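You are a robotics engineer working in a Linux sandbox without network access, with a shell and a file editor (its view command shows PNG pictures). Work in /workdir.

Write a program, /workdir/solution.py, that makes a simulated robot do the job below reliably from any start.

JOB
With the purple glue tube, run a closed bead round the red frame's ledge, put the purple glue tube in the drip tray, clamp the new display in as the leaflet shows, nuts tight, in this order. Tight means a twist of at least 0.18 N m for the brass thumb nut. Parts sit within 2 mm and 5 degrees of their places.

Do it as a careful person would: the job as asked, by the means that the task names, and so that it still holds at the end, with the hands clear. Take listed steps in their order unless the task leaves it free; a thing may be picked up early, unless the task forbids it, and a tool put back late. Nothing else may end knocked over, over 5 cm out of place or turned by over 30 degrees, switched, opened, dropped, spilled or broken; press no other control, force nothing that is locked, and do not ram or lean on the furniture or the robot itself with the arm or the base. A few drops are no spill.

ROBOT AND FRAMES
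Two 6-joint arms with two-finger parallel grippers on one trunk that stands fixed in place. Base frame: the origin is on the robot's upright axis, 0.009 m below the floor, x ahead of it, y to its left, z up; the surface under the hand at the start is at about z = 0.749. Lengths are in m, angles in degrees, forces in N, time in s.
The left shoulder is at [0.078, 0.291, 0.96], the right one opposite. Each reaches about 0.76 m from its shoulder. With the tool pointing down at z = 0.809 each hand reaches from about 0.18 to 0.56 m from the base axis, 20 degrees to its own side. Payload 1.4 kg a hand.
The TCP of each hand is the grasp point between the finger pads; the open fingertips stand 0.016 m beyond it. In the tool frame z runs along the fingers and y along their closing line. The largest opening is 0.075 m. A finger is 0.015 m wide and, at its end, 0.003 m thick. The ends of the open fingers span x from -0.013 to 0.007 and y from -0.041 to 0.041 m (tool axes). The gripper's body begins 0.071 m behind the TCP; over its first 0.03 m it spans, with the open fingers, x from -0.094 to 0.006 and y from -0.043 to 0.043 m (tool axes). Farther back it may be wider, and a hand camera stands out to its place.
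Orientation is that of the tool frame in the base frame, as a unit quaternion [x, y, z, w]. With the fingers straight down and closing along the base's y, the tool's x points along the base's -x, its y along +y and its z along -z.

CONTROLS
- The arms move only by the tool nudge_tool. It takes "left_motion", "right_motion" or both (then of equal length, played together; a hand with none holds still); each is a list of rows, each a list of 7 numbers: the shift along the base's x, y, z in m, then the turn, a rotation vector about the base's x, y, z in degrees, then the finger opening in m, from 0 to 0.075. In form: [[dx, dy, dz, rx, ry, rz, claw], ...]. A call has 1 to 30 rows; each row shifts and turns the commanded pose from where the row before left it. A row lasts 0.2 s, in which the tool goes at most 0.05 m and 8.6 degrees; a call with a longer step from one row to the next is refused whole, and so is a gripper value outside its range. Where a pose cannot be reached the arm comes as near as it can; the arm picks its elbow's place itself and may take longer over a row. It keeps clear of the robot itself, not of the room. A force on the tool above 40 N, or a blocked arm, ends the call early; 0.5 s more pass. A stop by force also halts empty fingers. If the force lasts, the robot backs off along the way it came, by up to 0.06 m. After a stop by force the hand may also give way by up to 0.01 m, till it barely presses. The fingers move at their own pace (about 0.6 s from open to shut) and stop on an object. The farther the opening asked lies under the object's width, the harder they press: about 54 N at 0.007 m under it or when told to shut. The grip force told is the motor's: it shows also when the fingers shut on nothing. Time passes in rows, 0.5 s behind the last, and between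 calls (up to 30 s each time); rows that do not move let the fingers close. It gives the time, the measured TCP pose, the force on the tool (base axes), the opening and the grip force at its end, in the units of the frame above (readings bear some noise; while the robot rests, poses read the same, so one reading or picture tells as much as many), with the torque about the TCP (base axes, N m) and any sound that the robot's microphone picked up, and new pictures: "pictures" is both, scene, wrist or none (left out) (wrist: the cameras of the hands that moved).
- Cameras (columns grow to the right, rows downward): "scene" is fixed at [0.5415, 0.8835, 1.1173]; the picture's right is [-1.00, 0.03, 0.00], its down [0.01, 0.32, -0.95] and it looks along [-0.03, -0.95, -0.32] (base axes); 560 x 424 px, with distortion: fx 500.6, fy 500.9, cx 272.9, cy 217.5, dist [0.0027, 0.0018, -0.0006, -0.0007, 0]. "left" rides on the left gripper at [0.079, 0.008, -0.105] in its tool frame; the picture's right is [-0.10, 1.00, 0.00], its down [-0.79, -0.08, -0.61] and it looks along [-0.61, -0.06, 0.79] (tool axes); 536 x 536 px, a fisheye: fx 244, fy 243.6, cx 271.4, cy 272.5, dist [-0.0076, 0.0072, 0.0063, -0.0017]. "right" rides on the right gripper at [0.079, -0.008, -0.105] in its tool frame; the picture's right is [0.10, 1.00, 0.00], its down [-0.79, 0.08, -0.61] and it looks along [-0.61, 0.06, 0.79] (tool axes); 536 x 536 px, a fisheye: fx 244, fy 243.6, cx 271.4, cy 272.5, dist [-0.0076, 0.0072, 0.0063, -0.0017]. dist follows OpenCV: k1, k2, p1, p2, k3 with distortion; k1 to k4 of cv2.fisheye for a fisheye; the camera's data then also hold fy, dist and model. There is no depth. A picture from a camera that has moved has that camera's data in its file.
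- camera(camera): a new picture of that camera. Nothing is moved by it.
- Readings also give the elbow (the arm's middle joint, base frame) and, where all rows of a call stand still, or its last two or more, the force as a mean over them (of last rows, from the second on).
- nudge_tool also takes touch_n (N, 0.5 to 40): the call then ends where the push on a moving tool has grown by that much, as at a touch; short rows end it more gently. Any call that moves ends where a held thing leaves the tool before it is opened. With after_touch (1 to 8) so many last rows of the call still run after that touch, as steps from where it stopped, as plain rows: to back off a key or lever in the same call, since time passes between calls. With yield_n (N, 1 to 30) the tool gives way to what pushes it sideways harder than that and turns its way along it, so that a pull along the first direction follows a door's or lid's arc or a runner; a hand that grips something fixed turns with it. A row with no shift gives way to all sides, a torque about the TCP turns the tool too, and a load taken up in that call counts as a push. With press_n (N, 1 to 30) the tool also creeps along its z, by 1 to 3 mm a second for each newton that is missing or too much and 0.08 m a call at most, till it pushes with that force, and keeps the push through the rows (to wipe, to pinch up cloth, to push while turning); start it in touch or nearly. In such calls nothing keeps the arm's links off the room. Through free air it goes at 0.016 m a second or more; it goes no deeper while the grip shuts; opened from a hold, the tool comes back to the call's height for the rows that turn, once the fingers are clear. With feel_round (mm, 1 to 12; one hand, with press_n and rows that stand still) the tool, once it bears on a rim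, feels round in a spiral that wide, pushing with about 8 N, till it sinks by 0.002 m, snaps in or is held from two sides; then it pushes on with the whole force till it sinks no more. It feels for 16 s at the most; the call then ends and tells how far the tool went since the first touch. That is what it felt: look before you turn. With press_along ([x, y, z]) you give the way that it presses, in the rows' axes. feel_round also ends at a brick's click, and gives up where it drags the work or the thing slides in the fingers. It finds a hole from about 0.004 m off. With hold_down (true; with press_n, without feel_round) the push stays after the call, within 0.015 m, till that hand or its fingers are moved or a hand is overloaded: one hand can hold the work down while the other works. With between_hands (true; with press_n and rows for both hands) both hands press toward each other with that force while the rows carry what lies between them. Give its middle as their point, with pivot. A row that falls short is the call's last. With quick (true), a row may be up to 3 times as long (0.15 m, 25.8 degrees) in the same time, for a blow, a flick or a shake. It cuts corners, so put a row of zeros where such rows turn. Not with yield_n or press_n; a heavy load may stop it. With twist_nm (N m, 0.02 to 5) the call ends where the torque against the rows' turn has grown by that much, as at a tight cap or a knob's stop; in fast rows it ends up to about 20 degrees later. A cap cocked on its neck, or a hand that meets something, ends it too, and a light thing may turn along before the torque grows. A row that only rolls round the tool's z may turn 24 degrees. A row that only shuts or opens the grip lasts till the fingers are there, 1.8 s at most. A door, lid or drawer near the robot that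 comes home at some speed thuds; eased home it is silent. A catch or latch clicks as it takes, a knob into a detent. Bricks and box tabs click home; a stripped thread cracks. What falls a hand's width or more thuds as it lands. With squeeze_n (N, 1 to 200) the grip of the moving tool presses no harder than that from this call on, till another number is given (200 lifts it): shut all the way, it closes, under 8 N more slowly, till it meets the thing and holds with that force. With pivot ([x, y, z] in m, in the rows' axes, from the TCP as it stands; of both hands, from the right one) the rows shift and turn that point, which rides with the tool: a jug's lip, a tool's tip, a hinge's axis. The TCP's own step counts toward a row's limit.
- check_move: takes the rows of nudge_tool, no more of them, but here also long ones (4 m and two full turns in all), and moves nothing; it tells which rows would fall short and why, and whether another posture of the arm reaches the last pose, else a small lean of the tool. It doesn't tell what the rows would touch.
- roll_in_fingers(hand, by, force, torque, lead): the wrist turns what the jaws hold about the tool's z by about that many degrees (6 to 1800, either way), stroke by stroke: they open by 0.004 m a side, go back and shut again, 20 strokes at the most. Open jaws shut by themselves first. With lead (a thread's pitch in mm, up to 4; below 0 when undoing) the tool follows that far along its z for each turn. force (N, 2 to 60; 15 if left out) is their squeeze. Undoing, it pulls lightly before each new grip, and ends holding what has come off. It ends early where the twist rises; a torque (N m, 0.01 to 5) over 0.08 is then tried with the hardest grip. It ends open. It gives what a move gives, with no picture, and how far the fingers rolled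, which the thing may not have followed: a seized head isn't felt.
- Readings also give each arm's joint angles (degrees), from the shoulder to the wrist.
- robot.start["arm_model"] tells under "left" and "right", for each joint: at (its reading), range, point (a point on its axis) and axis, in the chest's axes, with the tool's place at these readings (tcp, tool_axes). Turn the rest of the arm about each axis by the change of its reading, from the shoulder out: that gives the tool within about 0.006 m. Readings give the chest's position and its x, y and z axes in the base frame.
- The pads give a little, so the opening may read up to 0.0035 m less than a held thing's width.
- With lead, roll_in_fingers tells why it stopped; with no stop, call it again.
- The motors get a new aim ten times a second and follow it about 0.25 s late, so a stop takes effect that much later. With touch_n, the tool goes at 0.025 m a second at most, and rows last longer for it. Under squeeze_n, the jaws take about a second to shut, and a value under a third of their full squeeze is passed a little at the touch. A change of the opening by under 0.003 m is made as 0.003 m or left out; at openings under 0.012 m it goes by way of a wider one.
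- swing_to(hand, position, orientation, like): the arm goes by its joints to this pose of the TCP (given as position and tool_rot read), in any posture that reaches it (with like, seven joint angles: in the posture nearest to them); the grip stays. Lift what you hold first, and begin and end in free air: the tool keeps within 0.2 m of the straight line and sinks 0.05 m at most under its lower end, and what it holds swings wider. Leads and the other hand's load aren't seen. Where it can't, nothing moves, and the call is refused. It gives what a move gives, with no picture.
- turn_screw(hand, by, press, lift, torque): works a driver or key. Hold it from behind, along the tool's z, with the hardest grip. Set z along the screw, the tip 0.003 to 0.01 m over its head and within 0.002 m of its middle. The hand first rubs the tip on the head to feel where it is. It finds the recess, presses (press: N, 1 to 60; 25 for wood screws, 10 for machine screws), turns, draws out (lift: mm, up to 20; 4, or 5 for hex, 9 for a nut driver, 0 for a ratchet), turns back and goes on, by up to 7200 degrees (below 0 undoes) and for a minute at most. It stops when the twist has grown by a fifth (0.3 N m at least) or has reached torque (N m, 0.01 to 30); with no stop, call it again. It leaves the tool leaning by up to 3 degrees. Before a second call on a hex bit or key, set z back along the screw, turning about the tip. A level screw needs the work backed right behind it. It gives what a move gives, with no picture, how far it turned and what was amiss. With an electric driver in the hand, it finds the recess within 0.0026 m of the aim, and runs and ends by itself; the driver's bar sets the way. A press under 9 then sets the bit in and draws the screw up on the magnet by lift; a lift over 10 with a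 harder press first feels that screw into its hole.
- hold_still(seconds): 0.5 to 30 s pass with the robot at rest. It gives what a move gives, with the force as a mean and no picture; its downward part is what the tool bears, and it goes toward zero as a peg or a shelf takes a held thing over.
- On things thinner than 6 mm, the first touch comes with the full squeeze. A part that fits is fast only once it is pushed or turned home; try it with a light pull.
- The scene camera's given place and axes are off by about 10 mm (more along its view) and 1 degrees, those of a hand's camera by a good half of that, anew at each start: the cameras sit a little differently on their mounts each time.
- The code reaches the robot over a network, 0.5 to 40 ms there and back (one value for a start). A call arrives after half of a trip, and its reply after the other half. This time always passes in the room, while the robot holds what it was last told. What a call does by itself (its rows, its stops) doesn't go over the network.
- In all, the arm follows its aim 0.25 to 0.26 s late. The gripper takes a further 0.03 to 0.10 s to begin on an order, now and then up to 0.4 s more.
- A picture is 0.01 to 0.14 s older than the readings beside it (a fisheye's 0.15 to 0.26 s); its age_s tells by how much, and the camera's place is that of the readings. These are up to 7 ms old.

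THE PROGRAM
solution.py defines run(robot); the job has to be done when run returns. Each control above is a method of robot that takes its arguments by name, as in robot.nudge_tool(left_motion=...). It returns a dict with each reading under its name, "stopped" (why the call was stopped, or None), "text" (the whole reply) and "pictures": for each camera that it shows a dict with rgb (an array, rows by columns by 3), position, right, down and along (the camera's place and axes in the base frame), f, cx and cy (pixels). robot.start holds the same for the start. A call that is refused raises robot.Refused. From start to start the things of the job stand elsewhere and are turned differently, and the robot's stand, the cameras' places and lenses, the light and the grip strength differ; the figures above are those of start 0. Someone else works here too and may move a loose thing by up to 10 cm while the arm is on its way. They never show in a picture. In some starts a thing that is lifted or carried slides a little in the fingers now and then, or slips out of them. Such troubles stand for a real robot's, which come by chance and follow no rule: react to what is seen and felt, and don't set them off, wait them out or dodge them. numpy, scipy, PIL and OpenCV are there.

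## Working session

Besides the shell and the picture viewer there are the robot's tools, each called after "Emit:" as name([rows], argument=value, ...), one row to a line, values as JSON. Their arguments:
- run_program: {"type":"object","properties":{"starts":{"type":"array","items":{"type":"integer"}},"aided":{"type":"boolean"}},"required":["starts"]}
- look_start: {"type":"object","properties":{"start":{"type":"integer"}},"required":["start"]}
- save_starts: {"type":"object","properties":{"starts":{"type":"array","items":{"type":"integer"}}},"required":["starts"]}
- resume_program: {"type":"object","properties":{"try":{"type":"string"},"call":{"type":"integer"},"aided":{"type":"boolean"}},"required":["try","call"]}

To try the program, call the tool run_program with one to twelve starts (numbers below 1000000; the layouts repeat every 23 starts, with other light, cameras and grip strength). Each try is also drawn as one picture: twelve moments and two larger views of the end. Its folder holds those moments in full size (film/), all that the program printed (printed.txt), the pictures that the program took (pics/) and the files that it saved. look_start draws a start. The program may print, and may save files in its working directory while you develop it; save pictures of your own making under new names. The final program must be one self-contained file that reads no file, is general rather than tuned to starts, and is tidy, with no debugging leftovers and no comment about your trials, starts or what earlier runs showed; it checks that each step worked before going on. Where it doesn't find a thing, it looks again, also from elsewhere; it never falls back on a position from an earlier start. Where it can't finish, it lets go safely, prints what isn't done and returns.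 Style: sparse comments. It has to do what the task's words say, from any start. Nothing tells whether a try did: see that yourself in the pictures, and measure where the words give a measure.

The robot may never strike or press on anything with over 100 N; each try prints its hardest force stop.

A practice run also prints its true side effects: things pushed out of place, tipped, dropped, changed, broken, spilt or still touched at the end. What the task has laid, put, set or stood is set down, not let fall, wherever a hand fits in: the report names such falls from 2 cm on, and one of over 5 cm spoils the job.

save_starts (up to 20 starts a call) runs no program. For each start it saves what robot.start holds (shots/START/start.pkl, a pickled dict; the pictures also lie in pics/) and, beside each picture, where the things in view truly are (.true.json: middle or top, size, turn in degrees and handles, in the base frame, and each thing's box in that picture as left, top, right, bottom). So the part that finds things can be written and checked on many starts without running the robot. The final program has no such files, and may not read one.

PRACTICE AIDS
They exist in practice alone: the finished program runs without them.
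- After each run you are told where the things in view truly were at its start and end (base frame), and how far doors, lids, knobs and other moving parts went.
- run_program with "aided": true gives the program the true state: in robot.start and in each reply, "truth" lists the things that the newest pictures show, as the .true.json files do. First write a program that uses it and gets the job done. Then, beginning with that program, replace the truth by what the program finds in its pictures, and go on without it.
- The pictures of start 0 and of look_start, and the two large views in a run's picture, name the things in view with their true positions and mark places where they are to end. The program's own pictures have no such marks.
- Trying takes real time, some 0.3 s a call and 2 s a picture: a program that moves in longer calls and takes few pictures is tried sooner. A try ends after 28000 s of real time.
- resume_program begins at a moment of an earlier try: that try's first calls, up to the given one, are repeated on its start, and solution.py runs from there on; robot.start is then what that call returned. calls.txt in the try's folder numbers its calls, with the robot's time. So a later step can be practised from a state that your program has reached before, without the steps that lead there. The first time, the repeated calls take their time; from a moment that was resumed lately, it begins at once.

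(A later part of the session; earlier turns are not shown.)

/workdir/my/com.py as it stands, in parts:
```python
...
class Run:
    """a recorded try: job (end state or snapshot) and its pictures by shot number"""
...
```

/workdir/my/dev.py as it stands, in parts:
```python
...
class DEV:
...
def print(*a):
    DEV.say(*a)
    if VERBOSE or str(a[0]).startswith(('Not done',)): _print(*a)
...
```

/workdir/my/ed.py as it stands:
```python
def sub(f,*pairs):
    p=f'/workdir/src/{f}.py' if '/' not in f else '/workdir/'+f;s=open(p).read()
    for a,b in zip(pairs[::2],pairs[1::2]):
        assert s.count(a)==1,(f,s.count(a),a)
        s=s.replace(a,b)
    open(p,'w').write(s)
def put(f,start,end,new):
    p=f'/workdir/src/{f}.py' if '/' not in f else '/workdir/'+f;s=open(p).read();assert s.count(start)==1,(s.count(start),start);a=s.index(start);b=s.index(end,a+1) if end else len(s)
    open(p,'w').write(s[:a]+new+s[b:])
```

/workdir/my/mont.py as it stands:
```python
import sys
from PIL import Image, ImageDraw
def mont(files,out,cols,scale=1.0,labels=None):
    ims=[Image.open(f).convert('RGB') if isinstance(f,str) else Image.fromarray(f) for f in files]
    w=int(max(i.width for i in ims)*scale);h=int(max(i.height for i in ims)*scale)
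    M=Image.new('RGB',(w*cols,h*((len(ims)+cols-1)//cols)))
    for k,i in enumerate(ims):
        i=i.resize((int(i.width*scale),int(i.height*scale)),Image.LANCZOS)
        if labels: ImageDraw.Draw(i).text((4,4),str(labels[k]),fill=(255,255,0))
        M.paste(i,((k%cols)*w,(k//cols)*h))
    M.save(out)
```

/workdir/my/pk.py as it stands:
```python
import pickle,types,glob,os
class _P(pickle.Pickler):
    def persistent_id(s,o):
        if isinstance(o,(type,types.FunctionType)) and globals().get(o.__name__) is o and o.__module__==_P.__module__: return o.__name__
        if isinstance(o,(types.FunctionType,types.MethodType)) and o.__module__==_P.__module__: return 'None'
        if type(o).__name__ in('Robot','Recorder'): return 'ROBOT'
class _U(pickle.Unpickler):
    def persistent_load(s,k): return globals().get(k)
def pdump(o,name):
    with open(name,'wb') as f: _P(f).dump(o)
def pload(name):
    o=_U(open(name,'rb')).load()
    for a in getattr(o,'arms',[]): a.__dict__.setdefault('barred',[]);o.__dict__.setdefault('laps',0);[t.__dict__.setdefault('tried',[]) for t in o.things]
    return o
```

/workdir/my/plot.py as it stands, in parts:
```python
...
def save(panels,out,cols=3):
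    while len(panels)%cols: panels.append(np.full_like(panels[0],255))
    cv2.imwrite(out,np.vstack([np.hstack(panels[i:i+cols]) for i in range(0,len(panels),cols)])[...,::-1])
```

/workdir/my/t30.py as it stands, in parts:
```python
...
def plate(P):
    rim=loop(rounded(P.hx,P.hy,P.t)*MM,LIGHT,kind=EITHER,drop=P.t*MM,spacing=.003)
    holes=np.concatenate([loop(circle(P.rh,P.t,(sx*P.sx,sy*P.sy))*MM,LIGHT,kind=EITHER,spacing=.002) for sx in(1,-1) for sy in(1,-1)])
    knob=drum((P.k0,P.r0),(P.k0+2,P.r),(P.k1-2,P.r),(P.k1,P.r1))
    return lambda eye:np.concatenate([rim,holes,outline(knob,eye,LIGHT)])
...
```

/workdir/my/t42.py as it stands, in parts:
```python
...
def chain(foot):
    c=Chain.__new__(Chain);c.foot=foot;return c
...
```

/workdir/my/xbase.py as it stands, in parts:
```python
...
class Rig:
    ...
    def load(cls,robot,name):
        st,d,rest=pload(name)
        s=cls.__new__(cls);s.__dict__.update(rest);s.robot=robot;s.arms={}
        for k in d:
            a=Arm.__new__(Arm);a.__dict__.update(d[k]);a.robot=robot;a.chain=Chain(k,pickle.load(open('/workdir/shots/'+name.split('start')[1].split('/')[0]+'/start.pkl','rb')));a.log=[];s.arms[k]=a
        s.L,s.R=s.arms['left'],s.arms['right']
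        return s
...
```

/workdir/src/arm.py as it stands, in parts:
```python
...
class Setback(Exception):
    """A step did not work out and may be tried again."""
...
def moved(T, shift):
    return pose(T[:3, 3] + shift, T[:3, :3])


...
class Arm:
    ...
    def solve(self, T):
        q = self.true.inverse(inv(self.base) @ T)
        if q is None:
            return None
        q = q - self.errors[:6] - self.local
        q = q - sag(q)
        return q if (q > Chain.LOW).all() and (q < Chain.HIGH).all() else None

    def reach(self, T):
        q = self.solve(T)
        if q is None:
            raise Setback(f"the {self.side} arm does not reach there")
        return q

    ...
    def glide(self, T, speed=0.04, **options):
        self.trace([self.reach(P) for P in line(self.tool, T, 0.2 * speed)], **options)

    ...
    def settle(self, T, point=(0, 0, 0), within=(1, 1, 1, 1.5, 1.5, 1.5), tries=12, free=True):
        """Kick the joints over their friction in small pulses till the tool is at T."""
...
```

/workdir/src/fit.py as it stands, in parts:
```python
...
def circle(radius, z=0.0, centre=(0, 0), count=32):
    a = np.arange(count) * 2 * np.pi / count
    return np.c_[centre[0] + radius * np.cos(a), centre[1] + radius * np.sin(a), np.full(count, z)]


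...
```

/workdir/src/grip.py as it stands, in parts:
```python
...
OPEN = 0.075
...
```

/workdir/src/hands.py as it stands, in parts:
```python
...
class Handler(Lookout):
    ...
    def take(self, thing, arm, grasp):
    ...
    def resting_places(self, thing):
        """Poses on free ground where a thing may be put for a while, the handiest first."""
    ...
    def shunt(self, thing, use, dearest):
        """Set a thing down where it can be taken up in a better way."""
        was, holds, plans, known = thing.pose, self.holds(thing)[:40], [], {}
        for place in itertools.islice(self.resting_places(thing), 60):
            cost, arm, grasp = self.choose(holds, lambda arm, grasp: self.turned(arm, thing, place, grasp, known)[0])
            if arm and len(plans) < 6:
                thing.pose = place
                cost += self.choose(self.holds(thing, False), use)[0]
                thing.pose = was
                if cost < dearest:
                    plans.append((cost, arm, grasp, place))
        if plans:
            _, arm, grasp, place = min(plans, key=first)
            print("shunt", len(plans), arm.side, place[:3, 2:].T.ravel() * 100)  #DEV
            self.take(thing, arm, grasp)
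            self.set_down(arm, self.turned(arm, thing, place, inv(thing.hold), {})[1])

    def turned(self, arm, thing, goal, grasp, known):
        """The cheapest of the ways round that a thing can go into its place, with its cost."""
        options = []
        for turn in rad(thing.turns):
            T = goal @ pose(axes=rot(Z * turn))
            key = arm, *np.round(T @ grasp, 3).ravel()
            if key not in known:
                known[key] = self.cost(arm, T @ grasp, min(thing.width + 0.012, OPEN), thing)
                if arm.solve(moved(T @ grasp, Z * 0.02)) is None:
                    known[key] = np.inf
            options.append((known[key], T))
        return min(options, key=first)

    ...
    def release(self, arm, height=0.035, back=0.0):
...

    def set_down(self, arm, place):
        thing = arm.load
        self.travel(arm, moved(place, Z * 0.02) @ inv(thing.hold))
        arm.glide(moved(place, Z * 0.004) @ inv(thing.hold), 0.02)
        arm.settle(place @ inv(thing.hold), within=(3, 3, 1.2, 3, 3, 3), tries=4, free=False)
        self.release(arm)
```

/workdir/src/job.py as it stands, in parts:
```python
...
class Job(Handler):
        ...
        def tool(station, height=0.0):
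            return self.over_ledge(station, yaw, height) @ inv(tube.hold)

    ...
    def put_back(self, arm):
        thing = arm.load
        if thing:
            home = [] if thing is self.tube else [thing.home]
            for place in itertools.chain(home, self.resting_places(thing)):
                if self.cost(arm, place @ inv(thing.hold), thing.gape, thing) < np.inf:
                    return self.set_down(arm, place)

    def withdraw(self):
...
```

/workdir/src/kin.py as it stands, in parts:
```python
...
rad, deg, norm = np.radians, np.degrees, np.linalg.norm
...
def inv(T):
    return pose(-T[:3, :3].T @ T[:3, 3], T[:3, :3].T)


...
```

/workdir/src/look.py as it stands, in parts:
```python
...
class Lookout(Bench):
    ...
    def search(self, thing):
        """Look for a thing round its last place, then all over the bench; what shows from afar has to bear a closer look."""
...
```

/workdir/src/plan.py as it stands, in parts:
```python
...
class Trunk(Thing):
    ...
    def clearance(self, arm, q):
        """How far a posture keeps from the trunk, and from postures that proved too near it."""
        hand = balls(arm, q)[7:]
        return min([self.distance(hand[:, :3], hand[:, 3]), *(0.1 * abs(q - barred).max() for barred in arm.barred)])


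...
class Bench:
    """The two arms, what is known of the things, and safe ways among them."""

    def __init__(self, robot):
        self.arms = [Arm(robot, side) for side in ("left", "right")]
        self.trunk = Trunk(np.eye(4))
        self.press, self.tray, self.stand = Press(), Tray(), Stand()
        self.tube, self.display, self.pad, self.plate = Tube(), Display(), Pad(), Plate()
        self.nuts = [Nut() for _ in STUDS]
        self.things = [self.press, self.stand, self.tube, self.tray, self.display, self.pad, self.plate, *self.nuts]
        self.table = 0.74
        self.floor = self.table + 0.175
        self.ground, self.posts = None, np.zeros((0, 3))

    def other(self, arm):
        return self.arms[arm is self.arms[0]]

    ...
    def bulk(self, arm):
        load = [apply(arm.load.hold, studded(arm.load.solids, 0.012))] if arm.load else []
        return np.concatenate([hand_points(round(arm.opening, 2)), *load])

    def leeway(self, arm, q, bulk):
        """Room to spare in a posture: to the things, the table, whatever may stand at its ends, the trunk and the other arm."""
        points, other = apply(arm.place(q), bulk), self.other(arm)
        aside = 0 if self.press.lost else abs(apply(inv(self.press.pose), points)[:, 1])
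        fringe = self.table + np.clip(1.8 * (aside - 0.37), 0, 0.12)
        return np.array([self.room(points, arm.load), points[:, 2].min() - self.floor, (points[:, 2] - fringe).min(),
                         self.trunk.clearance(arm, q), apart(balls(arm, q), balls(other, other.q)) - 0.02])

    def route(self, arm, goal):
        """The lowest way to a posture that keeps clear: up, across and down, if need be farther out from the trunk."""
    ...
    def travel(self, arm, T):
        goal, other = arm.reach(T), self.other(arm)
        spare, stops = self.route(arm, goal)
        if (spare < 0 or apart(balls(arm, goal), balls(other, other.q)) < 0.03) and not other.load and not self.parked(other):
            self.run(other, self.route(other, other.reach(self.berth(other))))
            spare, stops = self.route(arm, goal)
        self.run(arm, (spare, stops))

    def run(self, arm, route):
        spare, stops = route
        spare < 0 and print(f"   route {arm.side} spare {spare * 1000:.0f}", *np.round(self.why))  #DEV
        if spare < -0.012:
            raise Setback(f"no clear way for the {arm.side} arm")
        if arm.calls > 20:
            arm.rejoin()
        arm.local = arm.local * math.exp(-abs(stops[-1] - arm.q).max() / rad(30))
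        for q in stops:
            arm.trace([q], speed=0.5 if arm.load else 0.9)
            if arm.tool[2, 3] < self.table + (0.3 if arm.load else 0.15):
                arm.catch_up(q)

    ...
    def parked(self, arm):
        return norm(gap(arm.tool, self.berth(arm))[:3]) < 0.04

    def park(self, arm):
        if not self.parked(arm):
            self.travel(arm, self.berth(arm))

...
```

Emit:
run_program(starts=[1056,1002], aided=true)

```text
start 1056: the program ran to its end; ended at 4231 s after 3124 calls; force stops 0; side effects: none; picture: runs/074_start1056/film.png
truly, at the start (base frame, m): purple glue tube middle [0.571, -0.009, 0.828], turned -19.0 degrees; red frame middle [0.411, 0.047, 0.754], turned -179.0 degrees; drip top [0.555, 0.175, 0.742], turned -73.0 degrees; new display middle [0.298, 0.295, 0.752], turned 179.0 degrees; rubber press pad middle [0.403, 0.293, 0.755], turned -91.0 degrees; clear press plate middle [0.541, -0.16, 0.769], turned 13.0 degrees; brass thumb nut middle [0.346, -0.326, 0.745], turned 74.0 degrees; brass thumb nut middle [0.286, -0.042, 0.745], turned 67.0 degrees; brass thumb nut middle [0.272, -0.234, 0.745], turned 43.0 degrees; brass thumb nut middle [0.314, 0.129, 0.745], turned 165.0 degrees; clamp rest middle [0.443, -0.187, 0.745], turned -93.0 degrees; display rest middle [0.348, 0.294, 0.745], turned -91.0 degrees; drip tray middle [0.555, 0.175, 0.747], turned -73.0 degrees; glue stand middle [0.571, -0.009, 0.769], turned -109.0 degrees; teal mister middle [0.448, -0.417, 0.793], turned -89.0 degrees; blue swab tube middle [0.548, -0.401, 0.779], turned -89.0 degrees
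truly, at the end (base frame, m): purple glue tube middle [0.551, 0.18, 0.753], turned 3.0 degrees; red frame middle [0.411, 0.048, 0.754], turned -179.0 degrees; drip top [0.555, 0.175, 0.742], turned -73.0 degrees; new display middle [0.411, 0.048, 0.756], turned -179.0 degrees; rubber press pad middle [0.411, 0.048, 0.762], turned 91.0 degrees; clear press plate middle [0.412, 0.048, 0.783], turned 91.0 degrees; brass thumb nut middle [0.462, -0.018, 0.78], turned -15.0 degrees; brass thumb nut middle [0.46, 0.114, 0.78], turned 38.0 degrees; brass thumb nut middle [0.362, -0.019, 0.781], turned 116.0 degrees; brass thumb nut middle [0.36, 0.113, 0.781], turned -55.0 degrees; yellow lens brush middle [0.439, -0.497, 0.791], turned -89.0 degrees; cleaning caddy middle [0.329, -0.499, 0.755], turned -89.0 degrees; teal mister middle [0.448, -0.417, 0.793], turned -89.0 degrees; display rest middle [0.348, 0.294, 0.745], turned -91.0 degrees; orange squeegee middle [0.45, -0.572, 0.769], turned -69.0 degrees; red dust blower middle [0.549, -0.486, 0.797], turned -89.0 degrees
0:92.9 1:92.9 2:1020.7 3:1061.2 4:1142.4 5:1248.6 6:2262.2 7:2381.0 8:2555.8 9:2739.8 10:2918.4 11:3038.0 12:3230.6 13:3412.9 14:3597.6 15:4209.8 16:4223.8 pics 519 cpu 334

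start 1002: the program ran to its end; ended at 1614 s after 1345 calls; force stops 0; side effects: dp nut3 is still touched; picture: runs/074_start1002/film.png
truly, at the start (base frame, m): purple glue tube middle [0.566, -0.026, 0.823], turned 4.0 degrees; red frame middle [0.398, 0.06, 0.749], turned 175.0 degrees; drip top [0.568, 0.156, 0.737], turned -78.0 degrees; new display middle [0.309, 0.308, 0.747], turned 174.0 degrees; rubber press pad middle [0.413, 0.297, 0.75], turned -96.0 degrees; clear press plate middle [0.525, -0.179, 0.764], turned -12.0 degrees; brass thumb nut middle [0.292, -0.316, 0.74], turned -32.0 degrees; brass thumb nut middle [0.266, 0.088, 0.74], turned -88.0 degrees; brass thumb nut middle [0.247, -0.174, 0.74], turned -141.0 degrees; brass thumb nut middle [0.402, -0.088, 0.746], turned -110.0 degrees; clamp rest middle [0.443, -0.163, 0.74], turned -95.0 degrees; display rest middle [0.359, 0.303, 0.74], turned -96.0 degrees; glue stand middle [0.566, -0.026, 0.764], turned -86.0 degrees; teal mister middle [0.385, -0.406, 0.788], turned -95.0 degrees; drip tray middle [0.568, 0.156, 0.742], turned -78.0 degrees; blue swab tube middle [0.486, -0.4, 0.774], turned -95.0 degrees
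truly, at the end (base frame, m): purple glue tube middle [0.561, 0.162, 0.749], turned 5.0 degrees; red frame middle [0.398, 0.06, 0.749], turned 175.0 degrees; drip top [0.568, 0.156, 0.737], turned -78.0 degrees; new display middle [0.397, 0.061, 0.751], turned 175.0 degrees; rubber press pad middle [0.398, 0.06, 0.757], turned 85.0 degrees; clear press plate middle [0.398, 0.061, 0.778], turned 85.0 degrees; brass thumb nut middle [0.292, -0.316, 0.74], turned -32.0 degrees; brass thumb nut middle [0.266, 0.088, 0.74], turned -88.0 degrees; brass thumb nut middle [0.247, -0.174, 0.74], turned -141.0 degrees; brass thumb nut middle [0.237, -0.439, 0.975], turned -18.0 degrees; yellow lens brush middle [0.367, -0.484, 0.786], turned -95.0 degrees; cleaning caddy middle [0.258, -0.474, 0.75], turned -95.0 degrees; teal mister middle [0.385, -0.406, 0.788], turned -95.0 degrees; orange squeegee middle [0.37, -0.56, 0.764], turned -75.0 degrees; display rest middle [0.359, 0.303, 0.74], turned -96.0 degrees; red dust blower middle [0.478, -0.485, 0.792], turned -95.0 degrees
Not done: thumb nut 1 onto its stud
0:92.3 1:92.3 2:924.4 3:964.8 4:1077.9 5:1210.1 6:1360.8 7:1574.4 pics 321 cpu 211
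```

```bash
cd /workdir && tail -60 runs/074_start1002/detail.txt | cut -c1-210
```

```text
[294] measure8 press plate 326 0.76 True d [-0.   0.   0.   0.1 -0.   0. ] at [ -0.6   0.2  22.    0.2  -0.1 179.7] col  ERR [-0.4 -0.8  0.2]
[294] align [ 0.8 -0.3 -0.  -0.1 -0.2  0.8]
[295] anchor left 237 0.64 [ 0.2 -0.1 -0.1]
[296] WEAK right 220 0.53 [-0.6  0.5 -2.3]
[296] measure8 press plate 287 0.67 True d [-0.  -0.1  0.1  0.  -0.  -0. ] at [   0.     0.4   13.6    0.6   -1.  -179.9] col  ERR [ 0.  -0.4 -2.2]
[296] thread [ 0.1  0.4 -8.4]
[297] anchor left 247 0.61 [0.  0.2 0.5]
[298] WEAK right 228 0.47 [-0.4 -0.5  2.3]
[298] refit press plate 383 0.74 True d [-0.8  0.3  1.   0.1 -0.1  0.2] at [  -0.8    0.2   16.5    0.1    0.2 -179.8] col  ERR [-0.8 -0.8  0.7]
[298] check press plate [ 0.8 -0.2  1.  -0.1  0.1  0.2]
[299] anchor left 509 0.57 [0.4 0.2 1.3]
[300] anchor left 719 0.72 [ 0.5 -0.5  0.7]
[300] frame 45 0.19 [-0.6 -0.5  0.1]
[300] centred rubber pad 197 0.65 True d [-1.  -0.9 -0.1  0.   0.  -0.3] at [ -1.   -0.9   7.9   0.   -0.  180. ] col [17. 21.] ERR [-1.  -0.9 -0.1]
[300] centred press plate 377 0.85 True d [-0.5  0.6 -0.4  0.  -0.  -0.7] at [ -0.6   0.6  16.2  -0.   -0.  179.5] col  ERR [-0.5 -0.4  0.4]
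[300] == step 6 the press plate over the studs True 1360.8 cpu 128
[300] choose thumb nut left cost 0.3 q [-56.  58. -20.  37.   6.  65.] tilt 14 b 0.0 u 0.1 s 0
[302] refit thumb nut 77 0.79 True d [-1.7 -0.9  0.   1.9  5.2 -0.2] at [  18.9 -149.1   -6.7   -4.9   -7.1    2.7] col [87. 89.] ERR [ 1.1 -1.4 -0.8]
[302] Setback: the left arm does not reach there.
[302] choose thumb nut left cost 0.7 q [-51.  61. -27.  41.  16. -49.] tilt 20 b 0.0 u 0.1 s 0
[304] refit thumb nut 74 0.77 True d [ 0.1  0.7  0.4 -4.9 -7.6  0. ] at [  19.  -148.4   -6.2   -4.8   -7.7    3.1] col [88. 90.] ERR [ 1.1 -0.7 -0.3]
[305] refit thumb nut 63 0.66 True d [-2.3  1.6  1.4 -0.  -1.3  0.3] at [  16.6 -146.9   -4.9    0.    -1.3    3.6] col [87. 90.] ERR [-0.5  0.1  1.1]
[305] votes [-0.7  0.4 -0.1 -0.4  0.3 -0.2 -1.   0.6  0.3] ERR [ 0.7 -0.4  0.8]
[306] refit thumb nut 69 0.72 True d [ 0.4  0.3  0.2  0.  -0.2 -0. ] at [  17.9 -147.1   -5.     0.    -0.2    3.8] col [84. 87.] ERR [ 1. -0.  1.]
[306] votes [0. 0. 0.] ERR [ 1. -0.  1.]
[306] clasped 0.0248 9.7
[306] gripped thumb nut 0.0245 31.2
[306] bring cost 0.1 [-23.  37.   7.  30. -13.  38.]
[306]    >> stopped in row 1 (left hand): the held thing left the tool; the commanded pose is now the measured one
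[306] Setback: the thumb nut slipped out of the fingers.
[310] spot thumb nut 271 0.71 True d [0. 0. 0. 0. 0. 0.] at [  18.8 -183.5    7.2   -4.4  176.3    4.6] col [50. 81.] ERR [ 2.2  0.1 -0.8]
[310] shunt 6 right [70.7 70.7  0.  27.8 15.8 75.9]
[312] refit thumb nut 84 0.88 True d [ 0.4 -0.5  0.3  1.4  8.2  0.5] at [  19.2 -184.     7.4    4.8 -175.2   -6.4] col [94. 97.] ERR [-64.7  46.1  -0.5]
[313] refit thumb nut 0 0.00 False d [ 0.  0. -0.  0. -0. -0.] at [  19.2 -184.     7.4    4.8 -175.2   -6.4] col [94. 97.] ERR [-64.7  46.1  -0.5]
[313] Setback: the thumb nut is not where it was.
[317] spot thumb nut 270 0.70 True d [0. 0. 0. 0. 0. 0.] at [  85.2 -228.9    6.9   -4.3  171.6    2.7] col [76. 84.] ERR [ 2.9  0.9 -1. ]
[317] shunt 6 right [70.7 70.7  0.  27.8 15.8 75.9]
[319] refit thumb nut 80 0.83 True d [-0.2 -0.1  0.1 -0.7  1.3 -0.1] at [  85.1 -229.     7.    -4.3  172.9    1.6] col [ 99. 106.] ERR [ 2.6  0.8 -0.9]
[320] refit thumb nut 47 0.67 True d [-1.1  0.3  0.7 -0.1 -0.2  0.3] at [  84.  -228.8    7.7   -4.8  172.7    1.5] col [102. 104.] ERR [ 1.5  1.  -0.3]
[320] votes [ 0.4  0.2  0.4 -0.2 -0.6  0.5  0.   0.   0. ] ERR [ 1.5  1.  -0.3]
[321] refit thumb nut 36 0.51 True d [ 0.3  0.4  0.1  0.  -0.  -0. ] at [  84.2 -228.4    7.8   -4.8  172.7    1.5] col [105. 105.] ERR [ 1.8  1.3 -0.2]
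[321] votes [0. 0. 0.] ERR [ 1.8  1.3 -0.2]
[321] clasped 0.0250 5.2
[321] gripped thumb nut 0.0243 30.2
[321]    route right spare -26
[321] Setback: no clear way for the right arm.
[321] shunt 5 right [70.7 70.7  0.  27.8 15.8 75.9]
[321]    route right spare -26
[321] Setback: no clear way for the right arm.
[321] shunt 5 right [70.7 70.7  0.  27.8 15.8 75.9]
[321]    route right spare -26
[321] Setback: no clear way for the right arm.
[321] shunt 5 right [70.7 70.7  0.  27.8 15.8 75.9]
[321]    route right spare -26
[321] Setback: no clear way for the right arm.
[321] shunt 5 right [70.7 70.7  0.  27.8 15.8 75.9]
[321]    route right spare -26
[321] Setback: no clear way for the right arm.
[321] == step 7 thumb nut 1 onto its stud False 1574.4 cpu 211
[321] Not done: thumb nut 1 onto its stud
```

```bash
cd /workdir && grep -n -i "setback\|^.*thread \[\|choose\|check\|centred" runs/074_start1056/detail.txt | cut -c1-150 | head -70
```

```text
13:[18] choose glue tube left cost 22.1 q [-34.  47.  -5.  -6.  12.  -7.] tilt 55 b 0.0 u 22.0 s 0
594:[220] choose glue tube left cost 22.0 q False tilt 55 b 0.0 u 22.0 s 0
599:[223] choose display left cost 1.5 q [-15.  20.  48.  25.   4.  79.] tilt 5 b 0.0 u 0.8 s 0
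627:[234] choose rubber pad left cost 1.1 q [  8.  33.  26.  31.  -5. -78.] tilt 5 b 0.0 u 0.9 s 0
657:[249] check rubber pad [ 0.3  0.   0.3 -0.1 -0.4 -0.1]
659:[249] choose press plate right cost 0.6 q [ 15.  60. -31.  48.   3.   3.] tilt 9 b 0.0 u 0.0 s 0
689:[264] thread [ 0.  -0.3 -7.8]
701:[270] thread [-0.   0.6 -4. ]
713:[276] thread [ 1.  -0.9 -2.8]
729:[284] thread [ 0.3  1.1 -2.9]
754:[296] Setback: the press plate does not come to rest over its place.
755:[296] choose press plate right cost 0.0 q False tilt 16 b 4.4 u 0.0 s 0
778:[308] thread [ 0.7  0.7 -7.8]
794:[316] thread [ 0.3  0.5 -4.3]
802:[320] thread [-0.1 -0.8 -2.8]
822:[330] thread [ 0.   0.1 -2.8]
850:[344] thread [ 0.4  0.8 -3.9]
870:[354] thread [ 0.5  0.3 -4.7]
894:[366] thread [ 0.4 -1.1 -3.1]
910:[374] thread [ 0.4  1.2 -2.9]
911:[374] Setback: the press plate catches on a stud.
912:[374] choose press plate right cost 0.0 q False tilt 16 b 2.1 u 0.0 s 0
943:[390] thread [ 0.7  0.9 -8. ]
959:[398] thread [ 0.6  0.7 -5.3]
963:[400] check press plate [-0.6 -0.9  0.5 -0.   0.4  0.1]
967:[402] centred rubber pad 175 0.78 True d [-0.2 -0.9 -0.3 -0.   0.  -0.1] at [ -0.2  -0.9   7.5   0.    0.  179.8] col [25. 26.] ERR [-0.2 -0.9 -0.
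968:[402] centred press plate 280 0.84 True d [ 0.6  1.7  0.5  0.  -0.   0.5] at [   0.6    1.8   16.6    0.     0.1 -179.3] col  ERR [-0.4  0.8  0.8]
970:[402] choose thumb nut left cost 0.3 q [-60.  51.  -8.  47.  -2.  45.] tilt 0 b 0.0 u 0.1 s 0
1000:[418] thread [-0.4  0.5 -7.3]
1004:[420] check thumb nut [-0.   0.3  1.4  0.   0.  -0. ]
1022:[423] choose thumb nut right cost 0.3 q [ 27.  17.  54.  14.   1. -50.] tilt 0 b 0.0 u 0.1 s 0
1024:[425] Setback: the thumb nut is not where it was.
1026:[429] choose thumb nut right cost 0.3 q [-12.  18.  51.  16.   1.  46.] tilt 0 b 0.0 u 0.1 s 0
1064:[449] thread [-0.4 -0.1 -7.6]
1068:[451] check thumb nut [-0.3  0.2  0.9  0.   0.  -0. ]
1086:[454] choose thumb nut right cost 0.3 q [-5. 29. 33. 23.  1. -8.] tilt 0 b 0.0 u 0.1 s 0
1116:[470] thread [-0.4  0.6 -6.6]
1120:[472] check thumb nut [-0.4  0.1  1.8  0.   0.   0. ]
1138:[475] choose thumb nut right cost 0.7 q [ 66.  62. -30.  53.   2. -86.] tilt 0 b 0.0 u 0.4 s 0
1179:[495] thread [-0.6  0.6 -7.1]
1183:[497] check thumb nut [0.2 0.2 1.  0.  0.  0.1]
1256:[519] centred rubber pad 158 0.54 True d [-0.3 -0.3  0.3  0.   0.   0.5] at [  -0.3   -0.3    8.    -0.     0.  -179.6] col [25. 25.] ERR [-0.3 -
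1257:[519] centred press plate 280 0.65 True d [ 0.6  1.   0.3  0.   0.  -0.2] at [  0.6   1.   16.3   0.1  -0.  179.9] col  ERR [-0.4  0.   0.5]
```

```bash
cd /workdir && cat > my/n5.py <<'E'
import sys,re; sys.path.insert(0,'my')
import com
from com import *
r=Run('074_start1002');job=r.job
arm=job.arms[1];nut=arm.load;other=job.arms[0]
print('hold',nut.hold,'q',deg(arm.q),'tool',arm.tool[:3,3],'other',other.tool[:3,3],job.parked(other),'table',job.table)
known={}
n=0
for k,place in enumerate(itertools.islice(job.resting_places(nut),400)):
    c,T=job.turned(arm,nut,place,inv(nut.hold),known)
    if c<np.inf:
        G=moved(T,Z*.02)@inv(nut.hold);q=arm.solve(G)
        sp=job.route(arm,q)[0]
        print(k,place[:3,2],place[:3,3],'%.1f'%c,deg(q).round(),'lee',job.leeway(arm,q,job.bulk(arm))*1000,'spare %.0f'%(sp*1000));n+=1
        if n>14:break
print(k)
E
timeout 500 python my/n5.py; sed -n 689,760p runs/074_start1056/detail.txt | grep -v "anchor\|WEAK" | cut -c1-200
```

```text
hold [[-0.21 -0.77 -0.6  -0.  ]
 [ 0.96 -0.27  0.    0.  ]
 [-0.16 -0.58  0.8   0.01]
 [ 0.    0.    0.    1.  ]] q [-35.28  -8.89  19.53  71.94  -0.91   0.76] tool [ 0.26 -0.44  1.  ] other [0.26 0.44 1.  ] True table 0.7447060943030642
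1 [0.71 0.71 0.  ] [0.28 0.01 0.76] 4.6 [ 46.  34.  62. -61.  15.  26.] lee [ 40.    15.18  21.18  -1.42 287.73] spare -19
2 [-0.71  0.71  0.  ] [0.29 0.01 0.76] 0.7 [  36.   38.   26.   22.   56. -101.] lee [ 21.75  16.88  22.88  71.71 286.46] spare 0
7 [-0.71  0.71  0.  ] [0.25 0.01 0.76] 0.6 [ 40.  50.   2.  58.  54. -94.] lee [ 23.07  16.04  22.04  60.52 258.9 ] spare 0
16 [0.71 0.71 0.  ] [ 0.28 -0.02  0.76] 5.4 [ 40.  33.  68. -65.  19.  22.] lee [ 40.    15.19  21.19  -1.41 317.11] spare -9
17 [-0.71  0.71  0.  ] [ 0.29 -0.02  0.76] 1.5 [  31.   36.   30.   27.   56. -110.] lee [ 24.32  16.88  22.88  69.58 314.58] spare 0
22 [-0.71  0.71  0.  ] [ 0.25 -0.02  0.76] 0.7 [  36.   47.    8.   60.   53. -101.] lee [ 29.13  16.05  22.05  58.39 286.39] spare 0
26 [0.71 0.71 0.  ] [0.28 0.16 0.76] 2.6 [ 60.  44.  31. -41.   3.  33.] lee [ 28.01  15.16  21.16  -1.52 182.46] spare -18
36 [0.71 0.71 0.  ] [ 0.28 -0.06  0.76] 6.2 [ 33.  32.  73. -67.  25.  18.] lee [ 40.    15.19  21.19  -1.54 347.15] spare -7
37 [-0.71  0.71  0.  ] [ 0.29 -0.06  0.76] 1.8 [  29.   51.    2.   70.   50. -111.] lee [ 30.93  16.05  22.05  92.21 334.43] spare 0
42 [-0.71  0.71  0.  ] [ 0.25 -0.06  0.76] 1.0 [  32.   45.   13.   62.   51. -107.] lee [ 40.    16.05  22.05  56.28 314.96] spare 0
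46 [0.71 0.71 0.  ] [ 0.28 -0.09  0.76] 6.8 [ 25.  32.  77. -68.  32.  12.] lee [ 31.5   15.2   21.2   -1.82 377.66] spare -9
52 [-0.71  0.71  0.  ] [ 0.25 -0.09  0.76] 2.1 [  28.   54.    3.   80.   46. -109.] lee [ 40.    15.21  21.21  56.4  341.29] spare 0
56 [0.71 0.71 0.  ] [ 0.28 -0.13  0.76] 8.0 [ 15.  30.  79. -64.  40.   4.] lee [ 21.76  15.2   21.2   -2.22 408.46] spare -6
59 [ 0.71 -0.71  0.  ] [ 0.28 -0.12  0.76] 6.5 [ 61.  46.  14.  69. -44. 114.] lee [ 38.    16.9   22.9  -11.1  199.55] spare -1
62 [-0.71  0.71  0.  ] [ 0.25 -0.13  0.76] 3.8 [  23.   52.    8.   80.   42. -114.] lee [ 34.9   15.22  21.22  54.42 370.75] spare 0
62
[264] thread [ 0.  -0.3 -7.8]
[266] measure2 press plate 316 0.76 True d [-0.8 -0.1  0.5  0.2 -1.5  0.2] at [   0.1   -0.9   23.2    2.1    0.2 -179.8] col  ERR [-1.3 -0.9  0.4]
[266] align [-0.1  1.3 -1.2 -0.2  1.9 -0.7]
[268] measure4 press plate 325 0.78 True d [ 0.2 -0.4 -0.1 -0.1  0.4 -0. ] at [ -0.1  -0.7  21.5   0.    0.6 179.8] col  ERR [-1.1 -0.5  0.7]
[268] align [ 0.1  0.9  0.5  0.5 -0.1  0.6]
[270] measure6 press plate 269 0.65 True d [-0.2 -0.   0.1  0.1 -0.4 -0. ] at [  -0.     0.6   18.     1.6   -0.6 -179.6] col  ERR [-1.4 -0.2  1.2]
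[270] thread [-0.   0.6 -4. ]
[272] measure8 press plate 356 0.85 True d [ 0.5  0.1 -0.2  0.1  0.8 -0. ] at [ -0.9  -0.7  19.6   1.9  -0.2 179.8] col  ERR [-0.5 -0.8 -0.2]
[272] align [ 1.4 -0.9  2.4 -0.2 -1.7  0.7]
[274] measure8 press plate 289 0.69 True d [ 0.1  0.1 -0.   0.   0.1 -0. ] at [  0.2  -1.7  21.2   1.1  -0.  179.9] col  ERR [-0.5 -0.7  0.4]
[274] align [-0.1  0.6  0.8 -0.  -1.   0.2]
[276] measure8 press plate 307 0.74 True d [ 0.1  0.2 -0.   0.1  0.1  0. ] at [  1.   -0.9  19.2   0.4  -0.6 179.9] col  ERR [ 0.1 -1.   0.4]
[276] thread [ 1.  -0.9 -2.8]
[278] measure8 press plate 308 0.74 True d [-0.   0.1 -0.  -0.1 -0.2 -0. ] at [  0.5  -1.2  20.8  -0.    0.  180. ] col  ERR [-0.5 -1.2 -0. ]
[278] align [-0.7  1.8  1.2  0.   0.   0.1]
[280] measure8 press plate 286 0.68 True d [-0.1  0.1 -0.  -0.1 -0.3 -0. ] at [  0.8  -0.8  21.9  -0.3  -0.4 179.8] col  ERR [-0.3 -0.9  0.1]
[280] align [-1.1  1.2  0.1 -0.3  0.3  0.6]
[282] measure8 press plate 281 0.67 True d [-0.   0.   0.   0.1 -0.   0. ] at [   0.6   -0.1   21.8    0.5    0.6 -179.9] col  ERR [-0.5 -0.2  0. ]
[282] align [-0.8  0.1  0.2 -0.5  0.5 -0.3]
[284] measure8 press plate 288 0.69 True d [-0.1 -0.1  0.  -0.1 -0.2 -0. ] at [   0.3    1.1   19.1    1.     0.3 -179.9] col  ERR [-0.9  0.   0.3]
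[284] thread [ 0.3  1.1 -2.9]
[286] measure8 press plate 284 0.68 True d [ 0.2 -0.2 -0.1 -0.   0.4 -0. ] at [   0.4    0.2   22.6    0.2   -0.1 -179.6] col  ERR [-0.6  0.3  0.8]
[286] align [ 1.3 -0.1 -0.6  0.1  0.2 -1.3]
[288] measure8 press plate 277 0.66 True d [-0.2  0.1  0.2 -0.1 -0.4  0. ] at [  0.3   0.8  21.3  -0.   -0.7 179.8] col  ERR [-0.7 -0.4  0.5]
[288] align [ 1.4 -0.9  0.7 -0.6  0.1  0.8]
[290] measure8 press plate 308 0.72 True d [-0.9  1.7  0.7 -0.2 -1.9 -0.1] at [  -0.9    2.6   21.6    3.5   -0.1 -179.9] col  ERR [-2.6  1.6  0.8]
[290] align [ 3.  -3.6  0.4  0.1  3.2 -0.3]
[292] measure2 press plate 329 0.79 True d [ 0.6 -1.8 -0.3  0.4  1.2  0.1] at [  -0.4   -1.2   21.7   -1.5    0.6 -179.8] col  ERR [-1.1 -0.3 -0.1]
[292] align [ 2.5  1.8  0.3 -0.5 -1.4 -0.5]
[294] measure2 press plate 326 0.78 True d [-0.3 -0.9 -0.1 -0.4 -0.2  0. ] at [  -0.3   -0.8   21.6    0.5   -1.  -179.9] col  ERR [-1.4 -1.6  0.8]
[294] align [ 2.3  1.2  0.4  0.9  0.5 -0.2]
[296] measure4 press plate 308 0.73 True d [-0.1  2.7  0.2  0.1 -0.5 -0.1] at [  -0.7    2.8   21.7    0.7    0.1 -180. ] col  ERR [-1.8  1.8  0.9]
[296] align [ 2.7 -3.9  0.3 -0.1  0.6 -0. ]
[296] Setback: the press plate does not come to rest over its place.
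[296] choose press plate right cost 0.0 q False tilt 16 b 4.4 u 0.0 s 0
[296] bring cost 0.0 [ 44.  52. -25.  50.  15. -45.]
[298] measure6 press plate 321 0.76 True d [ 0.9 -1.9 -0.7  0.1  1.9  0. ] at [  4.   -4.6  55.    3.   -0.  179.7] col  ERR [-0.4 -1.5  0.2]
```

```bash
cd /workdir && python - <<'E'
import sys; sys.path.insert(0,'my')
from ed import *
sub('plan','''    """The two arms, what is known of the things, and safe ways among them."""

''','''    """The two arms, what is known of the things, and safe ways among them."""

    LEAST_SPARE = -0.012

''','''        if spare < -0.012:''','''        if spare < self.LEAST_SPARE:''')
sub('hands','''            _, arm, grasp, place = min(plans, key=first)
            print("shunt", len(plans), arm.side, place[:3, 2:].T.ravel() * 100)  #DEV
            self.take(thing, arm, grasp)
            self.set_down(arm, self.turned(arm, thing, place, inv(thing.hold), {})[1])
''','''            plans.sort(key=first)
            _, arm, grasp, _ = plans[0]
            print("shunt", len(plans), arm.side, plans[0][3][:3, 2:].T.ravel() * 100)  #DEV
            self.take(thing, arm, grasp)
            self.set_down(arm, (self.turned(arm, thing, place, inv(thing.hold), {})[1] for *_, place in plans))
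''','''                known[key] = self.cost(arm, T @ grasp, min(thing.width + 0.012, OPEN), thing)
                if arm.solve(moved(T @ grasp, Z * 0.02)) is None:
                    known[key] = np.inf
''','''                known[key] = self.placing(arm, thing, T @ grasp)
''','''    def turned(self, arm, thing, goal, grasp, known):''','''    def placing(self, arm, thing, T):
        """The cost of bringing the hand down to T and letting go there."""
        cost = self.cost(arm, T, min(thing.width + 0.012, OPEN), thing)
        above = arm.solve(moved(T, Z * 0.02)) if cost < np.inf else None
        return np.inf if above is None or self.trunk.clearance(arm, above) < 0.003 else cost

    def turned(self, arm, thing, goal, grasp, known):''')
put('hands','''    def set_down(self, arm, place):''',None,'''    def set_down(self, arm, places):
        """Put a held thing at the first of the places to which there is a clear way."""
        thing = arm.load
        self.park(self.other(arm))
        for T in (place @ inv(thing.hold) for place in places):
            above = moved(T, Z * 0.02)
            if self.placing(arm, thing, T) < np.inf and self.route(arm, arm.reach(above))[0] >= self.LEAST_SPARE:
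                self.travel(arm, above)
                arm.glide(moved(T, Z * 0.004), 0.02)
                arm.settle(T, within=(3, 3, 1.2, 3, 3, 3), tries=4, free=False)
                return self.release(arm)
        raise Setback(f"there is no place to put the {thing.name}")
''')
sub('job','''            home = [] if thing is self.tube else [thing.home]
            for place in itertools.chain(home, self.resting_places(thing)):
                if self.cost(arm, place @ inv(thing.hold), thing.gape, thing) < np.inf:
                    return self.set_down(arm, place)
''','''            self.set_down(arm, itertools.chain([] if thing is self.tube else [thing.home], self.resting_places(thing)))
''')
E
grep -n "stud\|STUD\|PIN" src/press.py; cat > my/pt.py <<'E'
import re,glob,numpy as np
np.set_printoptions(precision=1,suppress=True,linewidth=200)
P=[]
for f in sorted(glob.glob('runs/*/detail.txt')):
    if int(f[5:8])<44: continue
    L=open(f).read().splitlines();last=None;pre=None;out=[]
    for l in L:
        m=re.search(r'measure\d* press plate.*at \[(.*?)\].*ERR \[(.*?)\]',l)
        if m: pre,last=last,(np.array(m[1].split(),float),np.array(m[2].split(),float))
        elif 'measure' in l: last=pre=None
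        m=re.search(r'\] thread \[(.*?)\]',l)
        if m and last is not None and pre is not None and pre[0][2]<28:
            t=last[0][:3]-last[1];b=pre[0][:3]-pre[1];ok=t[2]<16.9
            out.append('ok' if ok else 'x');P.append([*b,*t,ok,*pre[1],(pre[0][5]+90)%180-90])
    if out: print(f[5:-11],' '.join(out),end='; ')
P=np.array(P);np.save('my/pt.npy',P)
E
python my/pt.py
```

```text
7:STUDS = np.array([[x, y, 0.035] for x, y in ((0.05, 0.066), (-0.05, -0.066), (0.05, -0.066), (-0.05, 0.066))])
8:PIN = np.r_[circle(2.95, -32, count=16), circle(2.95, -1, count=16), circle(2.1, 0, count=16)] * MM
27:def stud_edges(eye, stud):
28:    shank, tip = (outline(PIN + stud, eye, LIGHT, kind=EITHER, spacing=spacing) for spacing in (0.002, 0.0006))
044_start46 ok; 044_start48 ok; 044_start50 ok; 044_start51 x ok; 044_start57 ok; 044_start59 ok x ok x x ok; 044_start60 ok; 044_start61 ok; 044_start62 ok; 044_start63 ok; 044_start64 x ok; 044_start68 x ok; 047_start69 ok; 047_start70 x ok; 047_start72 ok; 047_start73 x ok; 047_start75 x ok; 047_start76 ok; 047_start77 x ok; 047_start78 x ok; 047_start79 ok; 047_start81 ok; 047_start85 ok; 052_start103 ok; 052_start105 ok; 052_start106 ok; 052_start107 x; 052_start111 ok; 052_start112 x ok; 052_start113 x x ok; 052_start114 ok; 052_start92 ok; 052_start94 ok; 052_start97 ok; 054_start117 ok; 054_start118 ok; 054_start120 ok; 054_start123 ok; 054_start127 x x x x x x x ok; 054_start131 ok; 054_start132 ok; 054_start133 x x ok ok; 054_start134 ok; 054_start136 x x ok ok; 054_start137 x ok; 056_start138 x ok; 056_start139 ok; 056_start142 ok; 056_start144 x x x x x x x x ok; 056_start145 ok; 056_start147 ok; 056_start148 ok; 056_start149 x ok; 056_start151 x x x x x x x x x x ok; 056_start152 ok; 056_start153 ok; 056_start158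 ok; 063_start164 x ok ok; 063_start169 ok x ok; 063_start177 ok ok; 063_start178 ok ok; 063_start183 ok ok ok x x ok x x ok ok ok x ok; 073_start1000 ok; 073_start1002 ok; 073_start1021 x x x x x x ok; 073_start1039 ok; 073_start1040 ok; 073_start1052 ok; 073_start1055 x ok; 073_start1056 ok x x x ok; 073_start1062 ok; 073_start1077 ok; 073_start1091 ok; 073_start1093 ok; 074_start1002 ok; 074_start1056 ok x x ok x x x ok x x ok; 
```

```bash
cd /workdir && python - <<'E'
import numpy as np,cv2
P=np.load('my/pt.npy');ims=[]
for cols,lab in (((0,1),'true xy before descent'),((3,4),'true xy after descent'),((7,8),'measuring error')):
    im=np.full((500,500,3),255,np.uint8)
    for r in (1,2): cv2.circle(im,(250,250),80*r,(200,200,200),1)
    for p in P: cv2.circle(im,(int(250+80*p[cols[0]]+np.random.randn()*2),int(250-80*p[cols[1]]+np.random.randn()*2)),4,(0,150,0) if p[6] else (0,0,255),-1)
    cv2.putText(im,lab,(10,20),0,.6,(0,0,0));ims.append(im)
cv2.imwrite('my/m0.png',np.hstack(ims))
print(np.histogram(P[:,5],np.arange(14,22,.5)))
print('yaw ok',P[P[:,6]>0,10].std(),'bad',P[P[:,6]==0,10].std())
E
grep -n "def ease" -B1 -A22 src/arm.py; grep -n "def settle" -A32 src/arm.py; grep -n "def trace" -A28 src/arm.py
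```

```text
(array([ 0,  0,  0, 63,  0, 31,  0, 19,  0, 43,  0,  6,  0,  1,  0]), array([14. , 14.5, 15. , 15.5, 16. , 16.5, 17. , 17.5, 18. , 18.5, 19. ,
       19.5, 20. , 20.5, 21. , 21.5]))
yaw ok 0.11467670619754897 bad 0.10687533315938347
338-
339:    def ease(self, T, point=(0, 0, 0), within=(1, 1, 1, 1.5, 1.5, 1.5), stride=0.004, free=True):
340-        for P in line(self.tool, T, stride)[:-1]:
341-            self.settle(P, point, np.multiply(within, 1.5), 3, free)
342-        return self.settle(T, point, within, 12 if free else 4, free)
343-
344-    def look(self):
345-        for _ in range(4):
346-            before = self.q
347-            self.note(self.robot.hold_still(seconds=0.5))
348-            if abs(self.q - before).max() < rad(0.1):
349-                break
350-        self.feel_load()
351-        reply = self.robot.camera(camera=self.side)
352-        view = View(reply["pictures"][self.side])
353-        view.q, view.pose = self.q, self.tool @ self.mount
354-        self.truth = reply.get("truth"); DEV.shots += 1  #DEV
355-        self.log.append(("look", self.q, self.opening, view.pose, DEV.shots, self.truth, self.load and self.load.pose))  #DEV
356-        return view.without(self.tool, gripper_solids(self.opening))
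318:    def settle(self, T, point=(0, 0, 0), within=(1, 1, 1, 1.5, 1.5, 1.5), tries=12, free=True):
319-        """Kick the joints over their friction in small pulses till the tool is at T."""
320-        scatter = rad([0.09, 0.13, 0.14, 0.13, 0.07, 0.07])
321-        offs = []  #DEV
322-        for left in range(tries, -1, -1):
323-            error = self.miss(T, point, within)
324-            offs.append(norm(gap(self.tool, T, point)[:3]) / MM); offs[-1] > min(offs) + 4 and DEV.say("STRAY", self.side, len(self.log), np.array(offs))  #DEV
325-            if norm(error.reshape(2, 3), axis=1).max() < 1:
326-                return True
327-            if not left:
328-                return False
329-            J = self.jacobian(self.q, point) / metric(within)[:, None]
330-            plans = []
331-            for mask in range(1, 64):
332-                used = (mask >> JOINTS) & 1 > 0
333-                change = np.zeros(6)
334-                change[used] = np.linalg.lstsq(J[:, used], error, rcond=None)[0]
335-                plans.append((norm(error - J @ change) ** 2 + 0.3 * norm(J * scatter * used) ** 2, change))
336-            change = min(plans, key=first)[1]
337-            self.pulse(change * min(1, rad(0.9) / abs(change).max()), free)
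338-
339-    def ease(self, T, point=(0, 0, 0), within=(1, 1, 1, 1.5, 1.5, 1.5), stride=0.004, free=True):
340-        for P in line(self.tool, T, stride)[:-1]:
341-            self.settle(P, point, np.multiply(within, 1.5), 3, free)
342-        return self.settle(T, point, within, 12 if free else 4, free)
343-
344-    def look(self):
345-        for _ in range(4):
346-            before = self.q
347-            self.note(self.robot.hold_still(seconds=0.5))
348-            if abs(self.q - before).max() < rad(0.1):
349-                break
350-        self.feel_load()
265:    def trace(self, path, free=True, **options):
266-        """Run through joint positions, each command led by the friction band."""
267-        before = self.q
268-        changes = np.diff([before, *path], axis=0)
269-        far = abs(changes).sum(0).max()
270-        options.setdefault("rest", 1 if far < rad(4) else 3)
271-        self.follow([q + self.friction.lead(change * min(len(path), 3)) for q, change in zip(path, changes)], **options)
272-        self.friction.forget(far / rad(60))
273-        if free:
274-            went = self.q - before if len(path) == 1 else changes[-1]
275-            self.friction.held(self.aimed() - self.q, went, changes[-1], 1 if far < rad(4) else 1.6)
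276-
277-    def catch_up(self, q):
278-        """Lift the tool the rest of the way where friction has left it short of a posture."""
279-        for _ in range(3):
280-            if self.place(q)[2, 3] - self.tool[2, 3] > 0.006:
281-                self.follow([np.clip(self.aimed() + q - self.q, Chain.LOW - 0.04, Chain.HIGH + 0.04)])
282-
283-    def glide(self, T, speed=0.04, **options):
284-        self.trace([self.reach(P) for P in line(self.tool, T, 0.2 * speed)], **options)
285-
286-    def grip(self, opening, rows=4, **options):
287-        self.claw = opening
288-        self.follow([self.q + self.friction.middle], rest=rows - 1, **options)
289-
290-    def clasp(self, opening, force, enough=0.0):
291-        for _ in range(8):
292-            before = self.opening
293-            self.grip(opening, 4, squeeze_n=force)
```

View /workdir/my/m0.png

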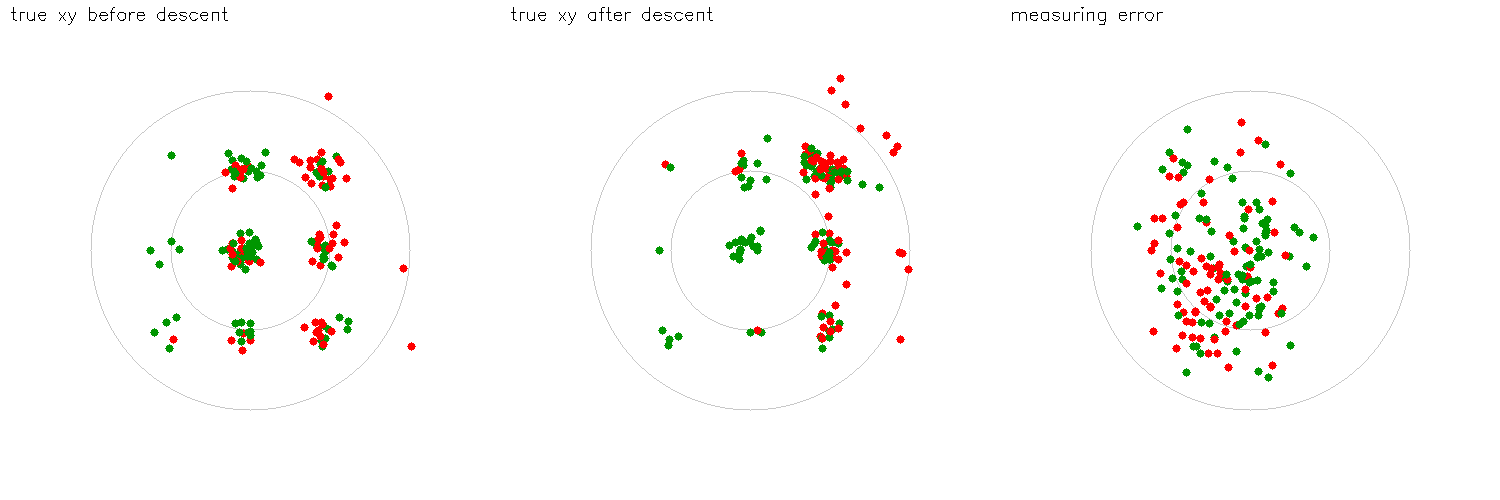

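```bash
cd /workdir && cat > my/pt.py <<'E'
import re,glob,numpy as np,cv2
np.set_printoptions(precision=2,suppress=True,linewidth=200)
P={0:[],1:[],2:[]}
for f in sorted(glob.glob('runs/*/detail.txt')):
    if int(f[5:8])<44: continue
    L=open(f).read().splitlines();last=pre=None;side=1
    for l in L:
        m=re.search(r'choose .* (left|right) cost',l)
        if m: side=1 if m[1]=='right' else -1
        m=re.search(r'measure\d* (press plate|thumb nut).*at \[(.*?)\].*ERR \[(.*?)\]',l)
        if m: pre,last=last,(np.array(m[2].split(),float),np.array(m[3].split(),float),m[1])
        elif 'measure' in l: last=pre=None
        m=re.search(r'\] thread \[(.*?)\]',l)
        if m and last is not None and pre is not None:
            kind=2 if 'nut' in pre[2] else int(pre[0][2]<28)
            c=np.sign(pre[0][:2])*[50,66]*(kind==2);R=np.array([[.72,.69*side],[-.69*side,.72]])
            ok=float(m[1].split()[2])<-5
            P[kind].append([*R@(pre[0][:2]-c),*R@(pre[0][:2]-pre[1][:2]-c),*R@(last[0][:2]-c),*R@(last[0][:2]-last[1][:2]-c),ok,side])
rows=[]
for k,name in enumerate(('plate tips','plate step','nut')):
    p=np.array(P[k]);ims=[]
    for s in (1,-1): print(name,s,(p[:,9]==s).sum(),np.median(p[p[:,9]==s],0)[:8],'ok %.2f'%p[p[:,9]==s,8].mean())
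    print('  by measured radial',[(b,int((m:=(abs(p[:,0]-b)<=.25)).sum()),round(float(p[m,8].mean()),2)) for b in (-2,-1.5,-1,-.5,0,.5,1) if (abs(p[:,0]-b)<=.25).any()])
    for c,lab in ((0,'measured before'),(2,'true before'),(4,'measured after'),(6,'true after')):
        im=np.full((330,330,3),255,np.uint8)
        for r in (1,2): cv2.circle(im,(165,165),55*r,(200,200,200),1)
        for q in p[np.argsort(-p[:,8])]: cv2.circle(im,(int(165+55*q[c]+np.random.randn()*2),int(165-55*q[c+1]+np.random.randn()*2)),3,(0,150,0) if q[8] else (0,0,255),-1)
        cv2.putText(im,name+': '+lab,(10,20),0,.55,(0,0,0));ims.append(im)
    rows.append(np.hstack(ims))
cv2.imwrite('my/m0.png',np.vstack(rows))
E
python my/pt.py
```

```text
plate tips 1 108 [-0.08 -0.07  0.05  0.    0.2   0.02  0.6  -0.14] ok 0.76
plate tips -1 13 [ 0.07 -0.07 -0.07  0.07  0.07 -0.07  0.03  0.66] ok 0.85
  by measured radial [(-0.5, 33, 0.67), (0, 70, 0.84), (0.5, 18, 0.67)]
plate step 1 139 [-0.06 -0.06  0.14  0.    0.58 -0.    1.19 -0.  ] ok 0.55
plate step -1 26 [-0.21 -0.03 -0.05  0.38  0.59 -0.05  0.51  0.55] ok 0.42
  by measured radial [(-1.5, 1, 1.0), (-1, 10, 0.5), (-0.5, 49, 0.57), (0, 67, 0.54), (0.5, 33, 0.52), (1, 5, 0.0)]
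nut 1 159 [-0.07 -0.01  0.02 -0.08 -0.01  0.07  0.08  0.07] ok 0.77
nut -1 147 [-0.    0.    0.    0.09 -0.13 -0.14 -0.07 -0.02] ok 0.88
  by measured radial [(-2, 1, 1.0), (-1.5, 12, 0.75), (-1, 13, 0.77), (-0.5, 44, 0.75), (0, 204, 0.84), (0.5, 30, 0.9), (1, 1, 0.0)]
```

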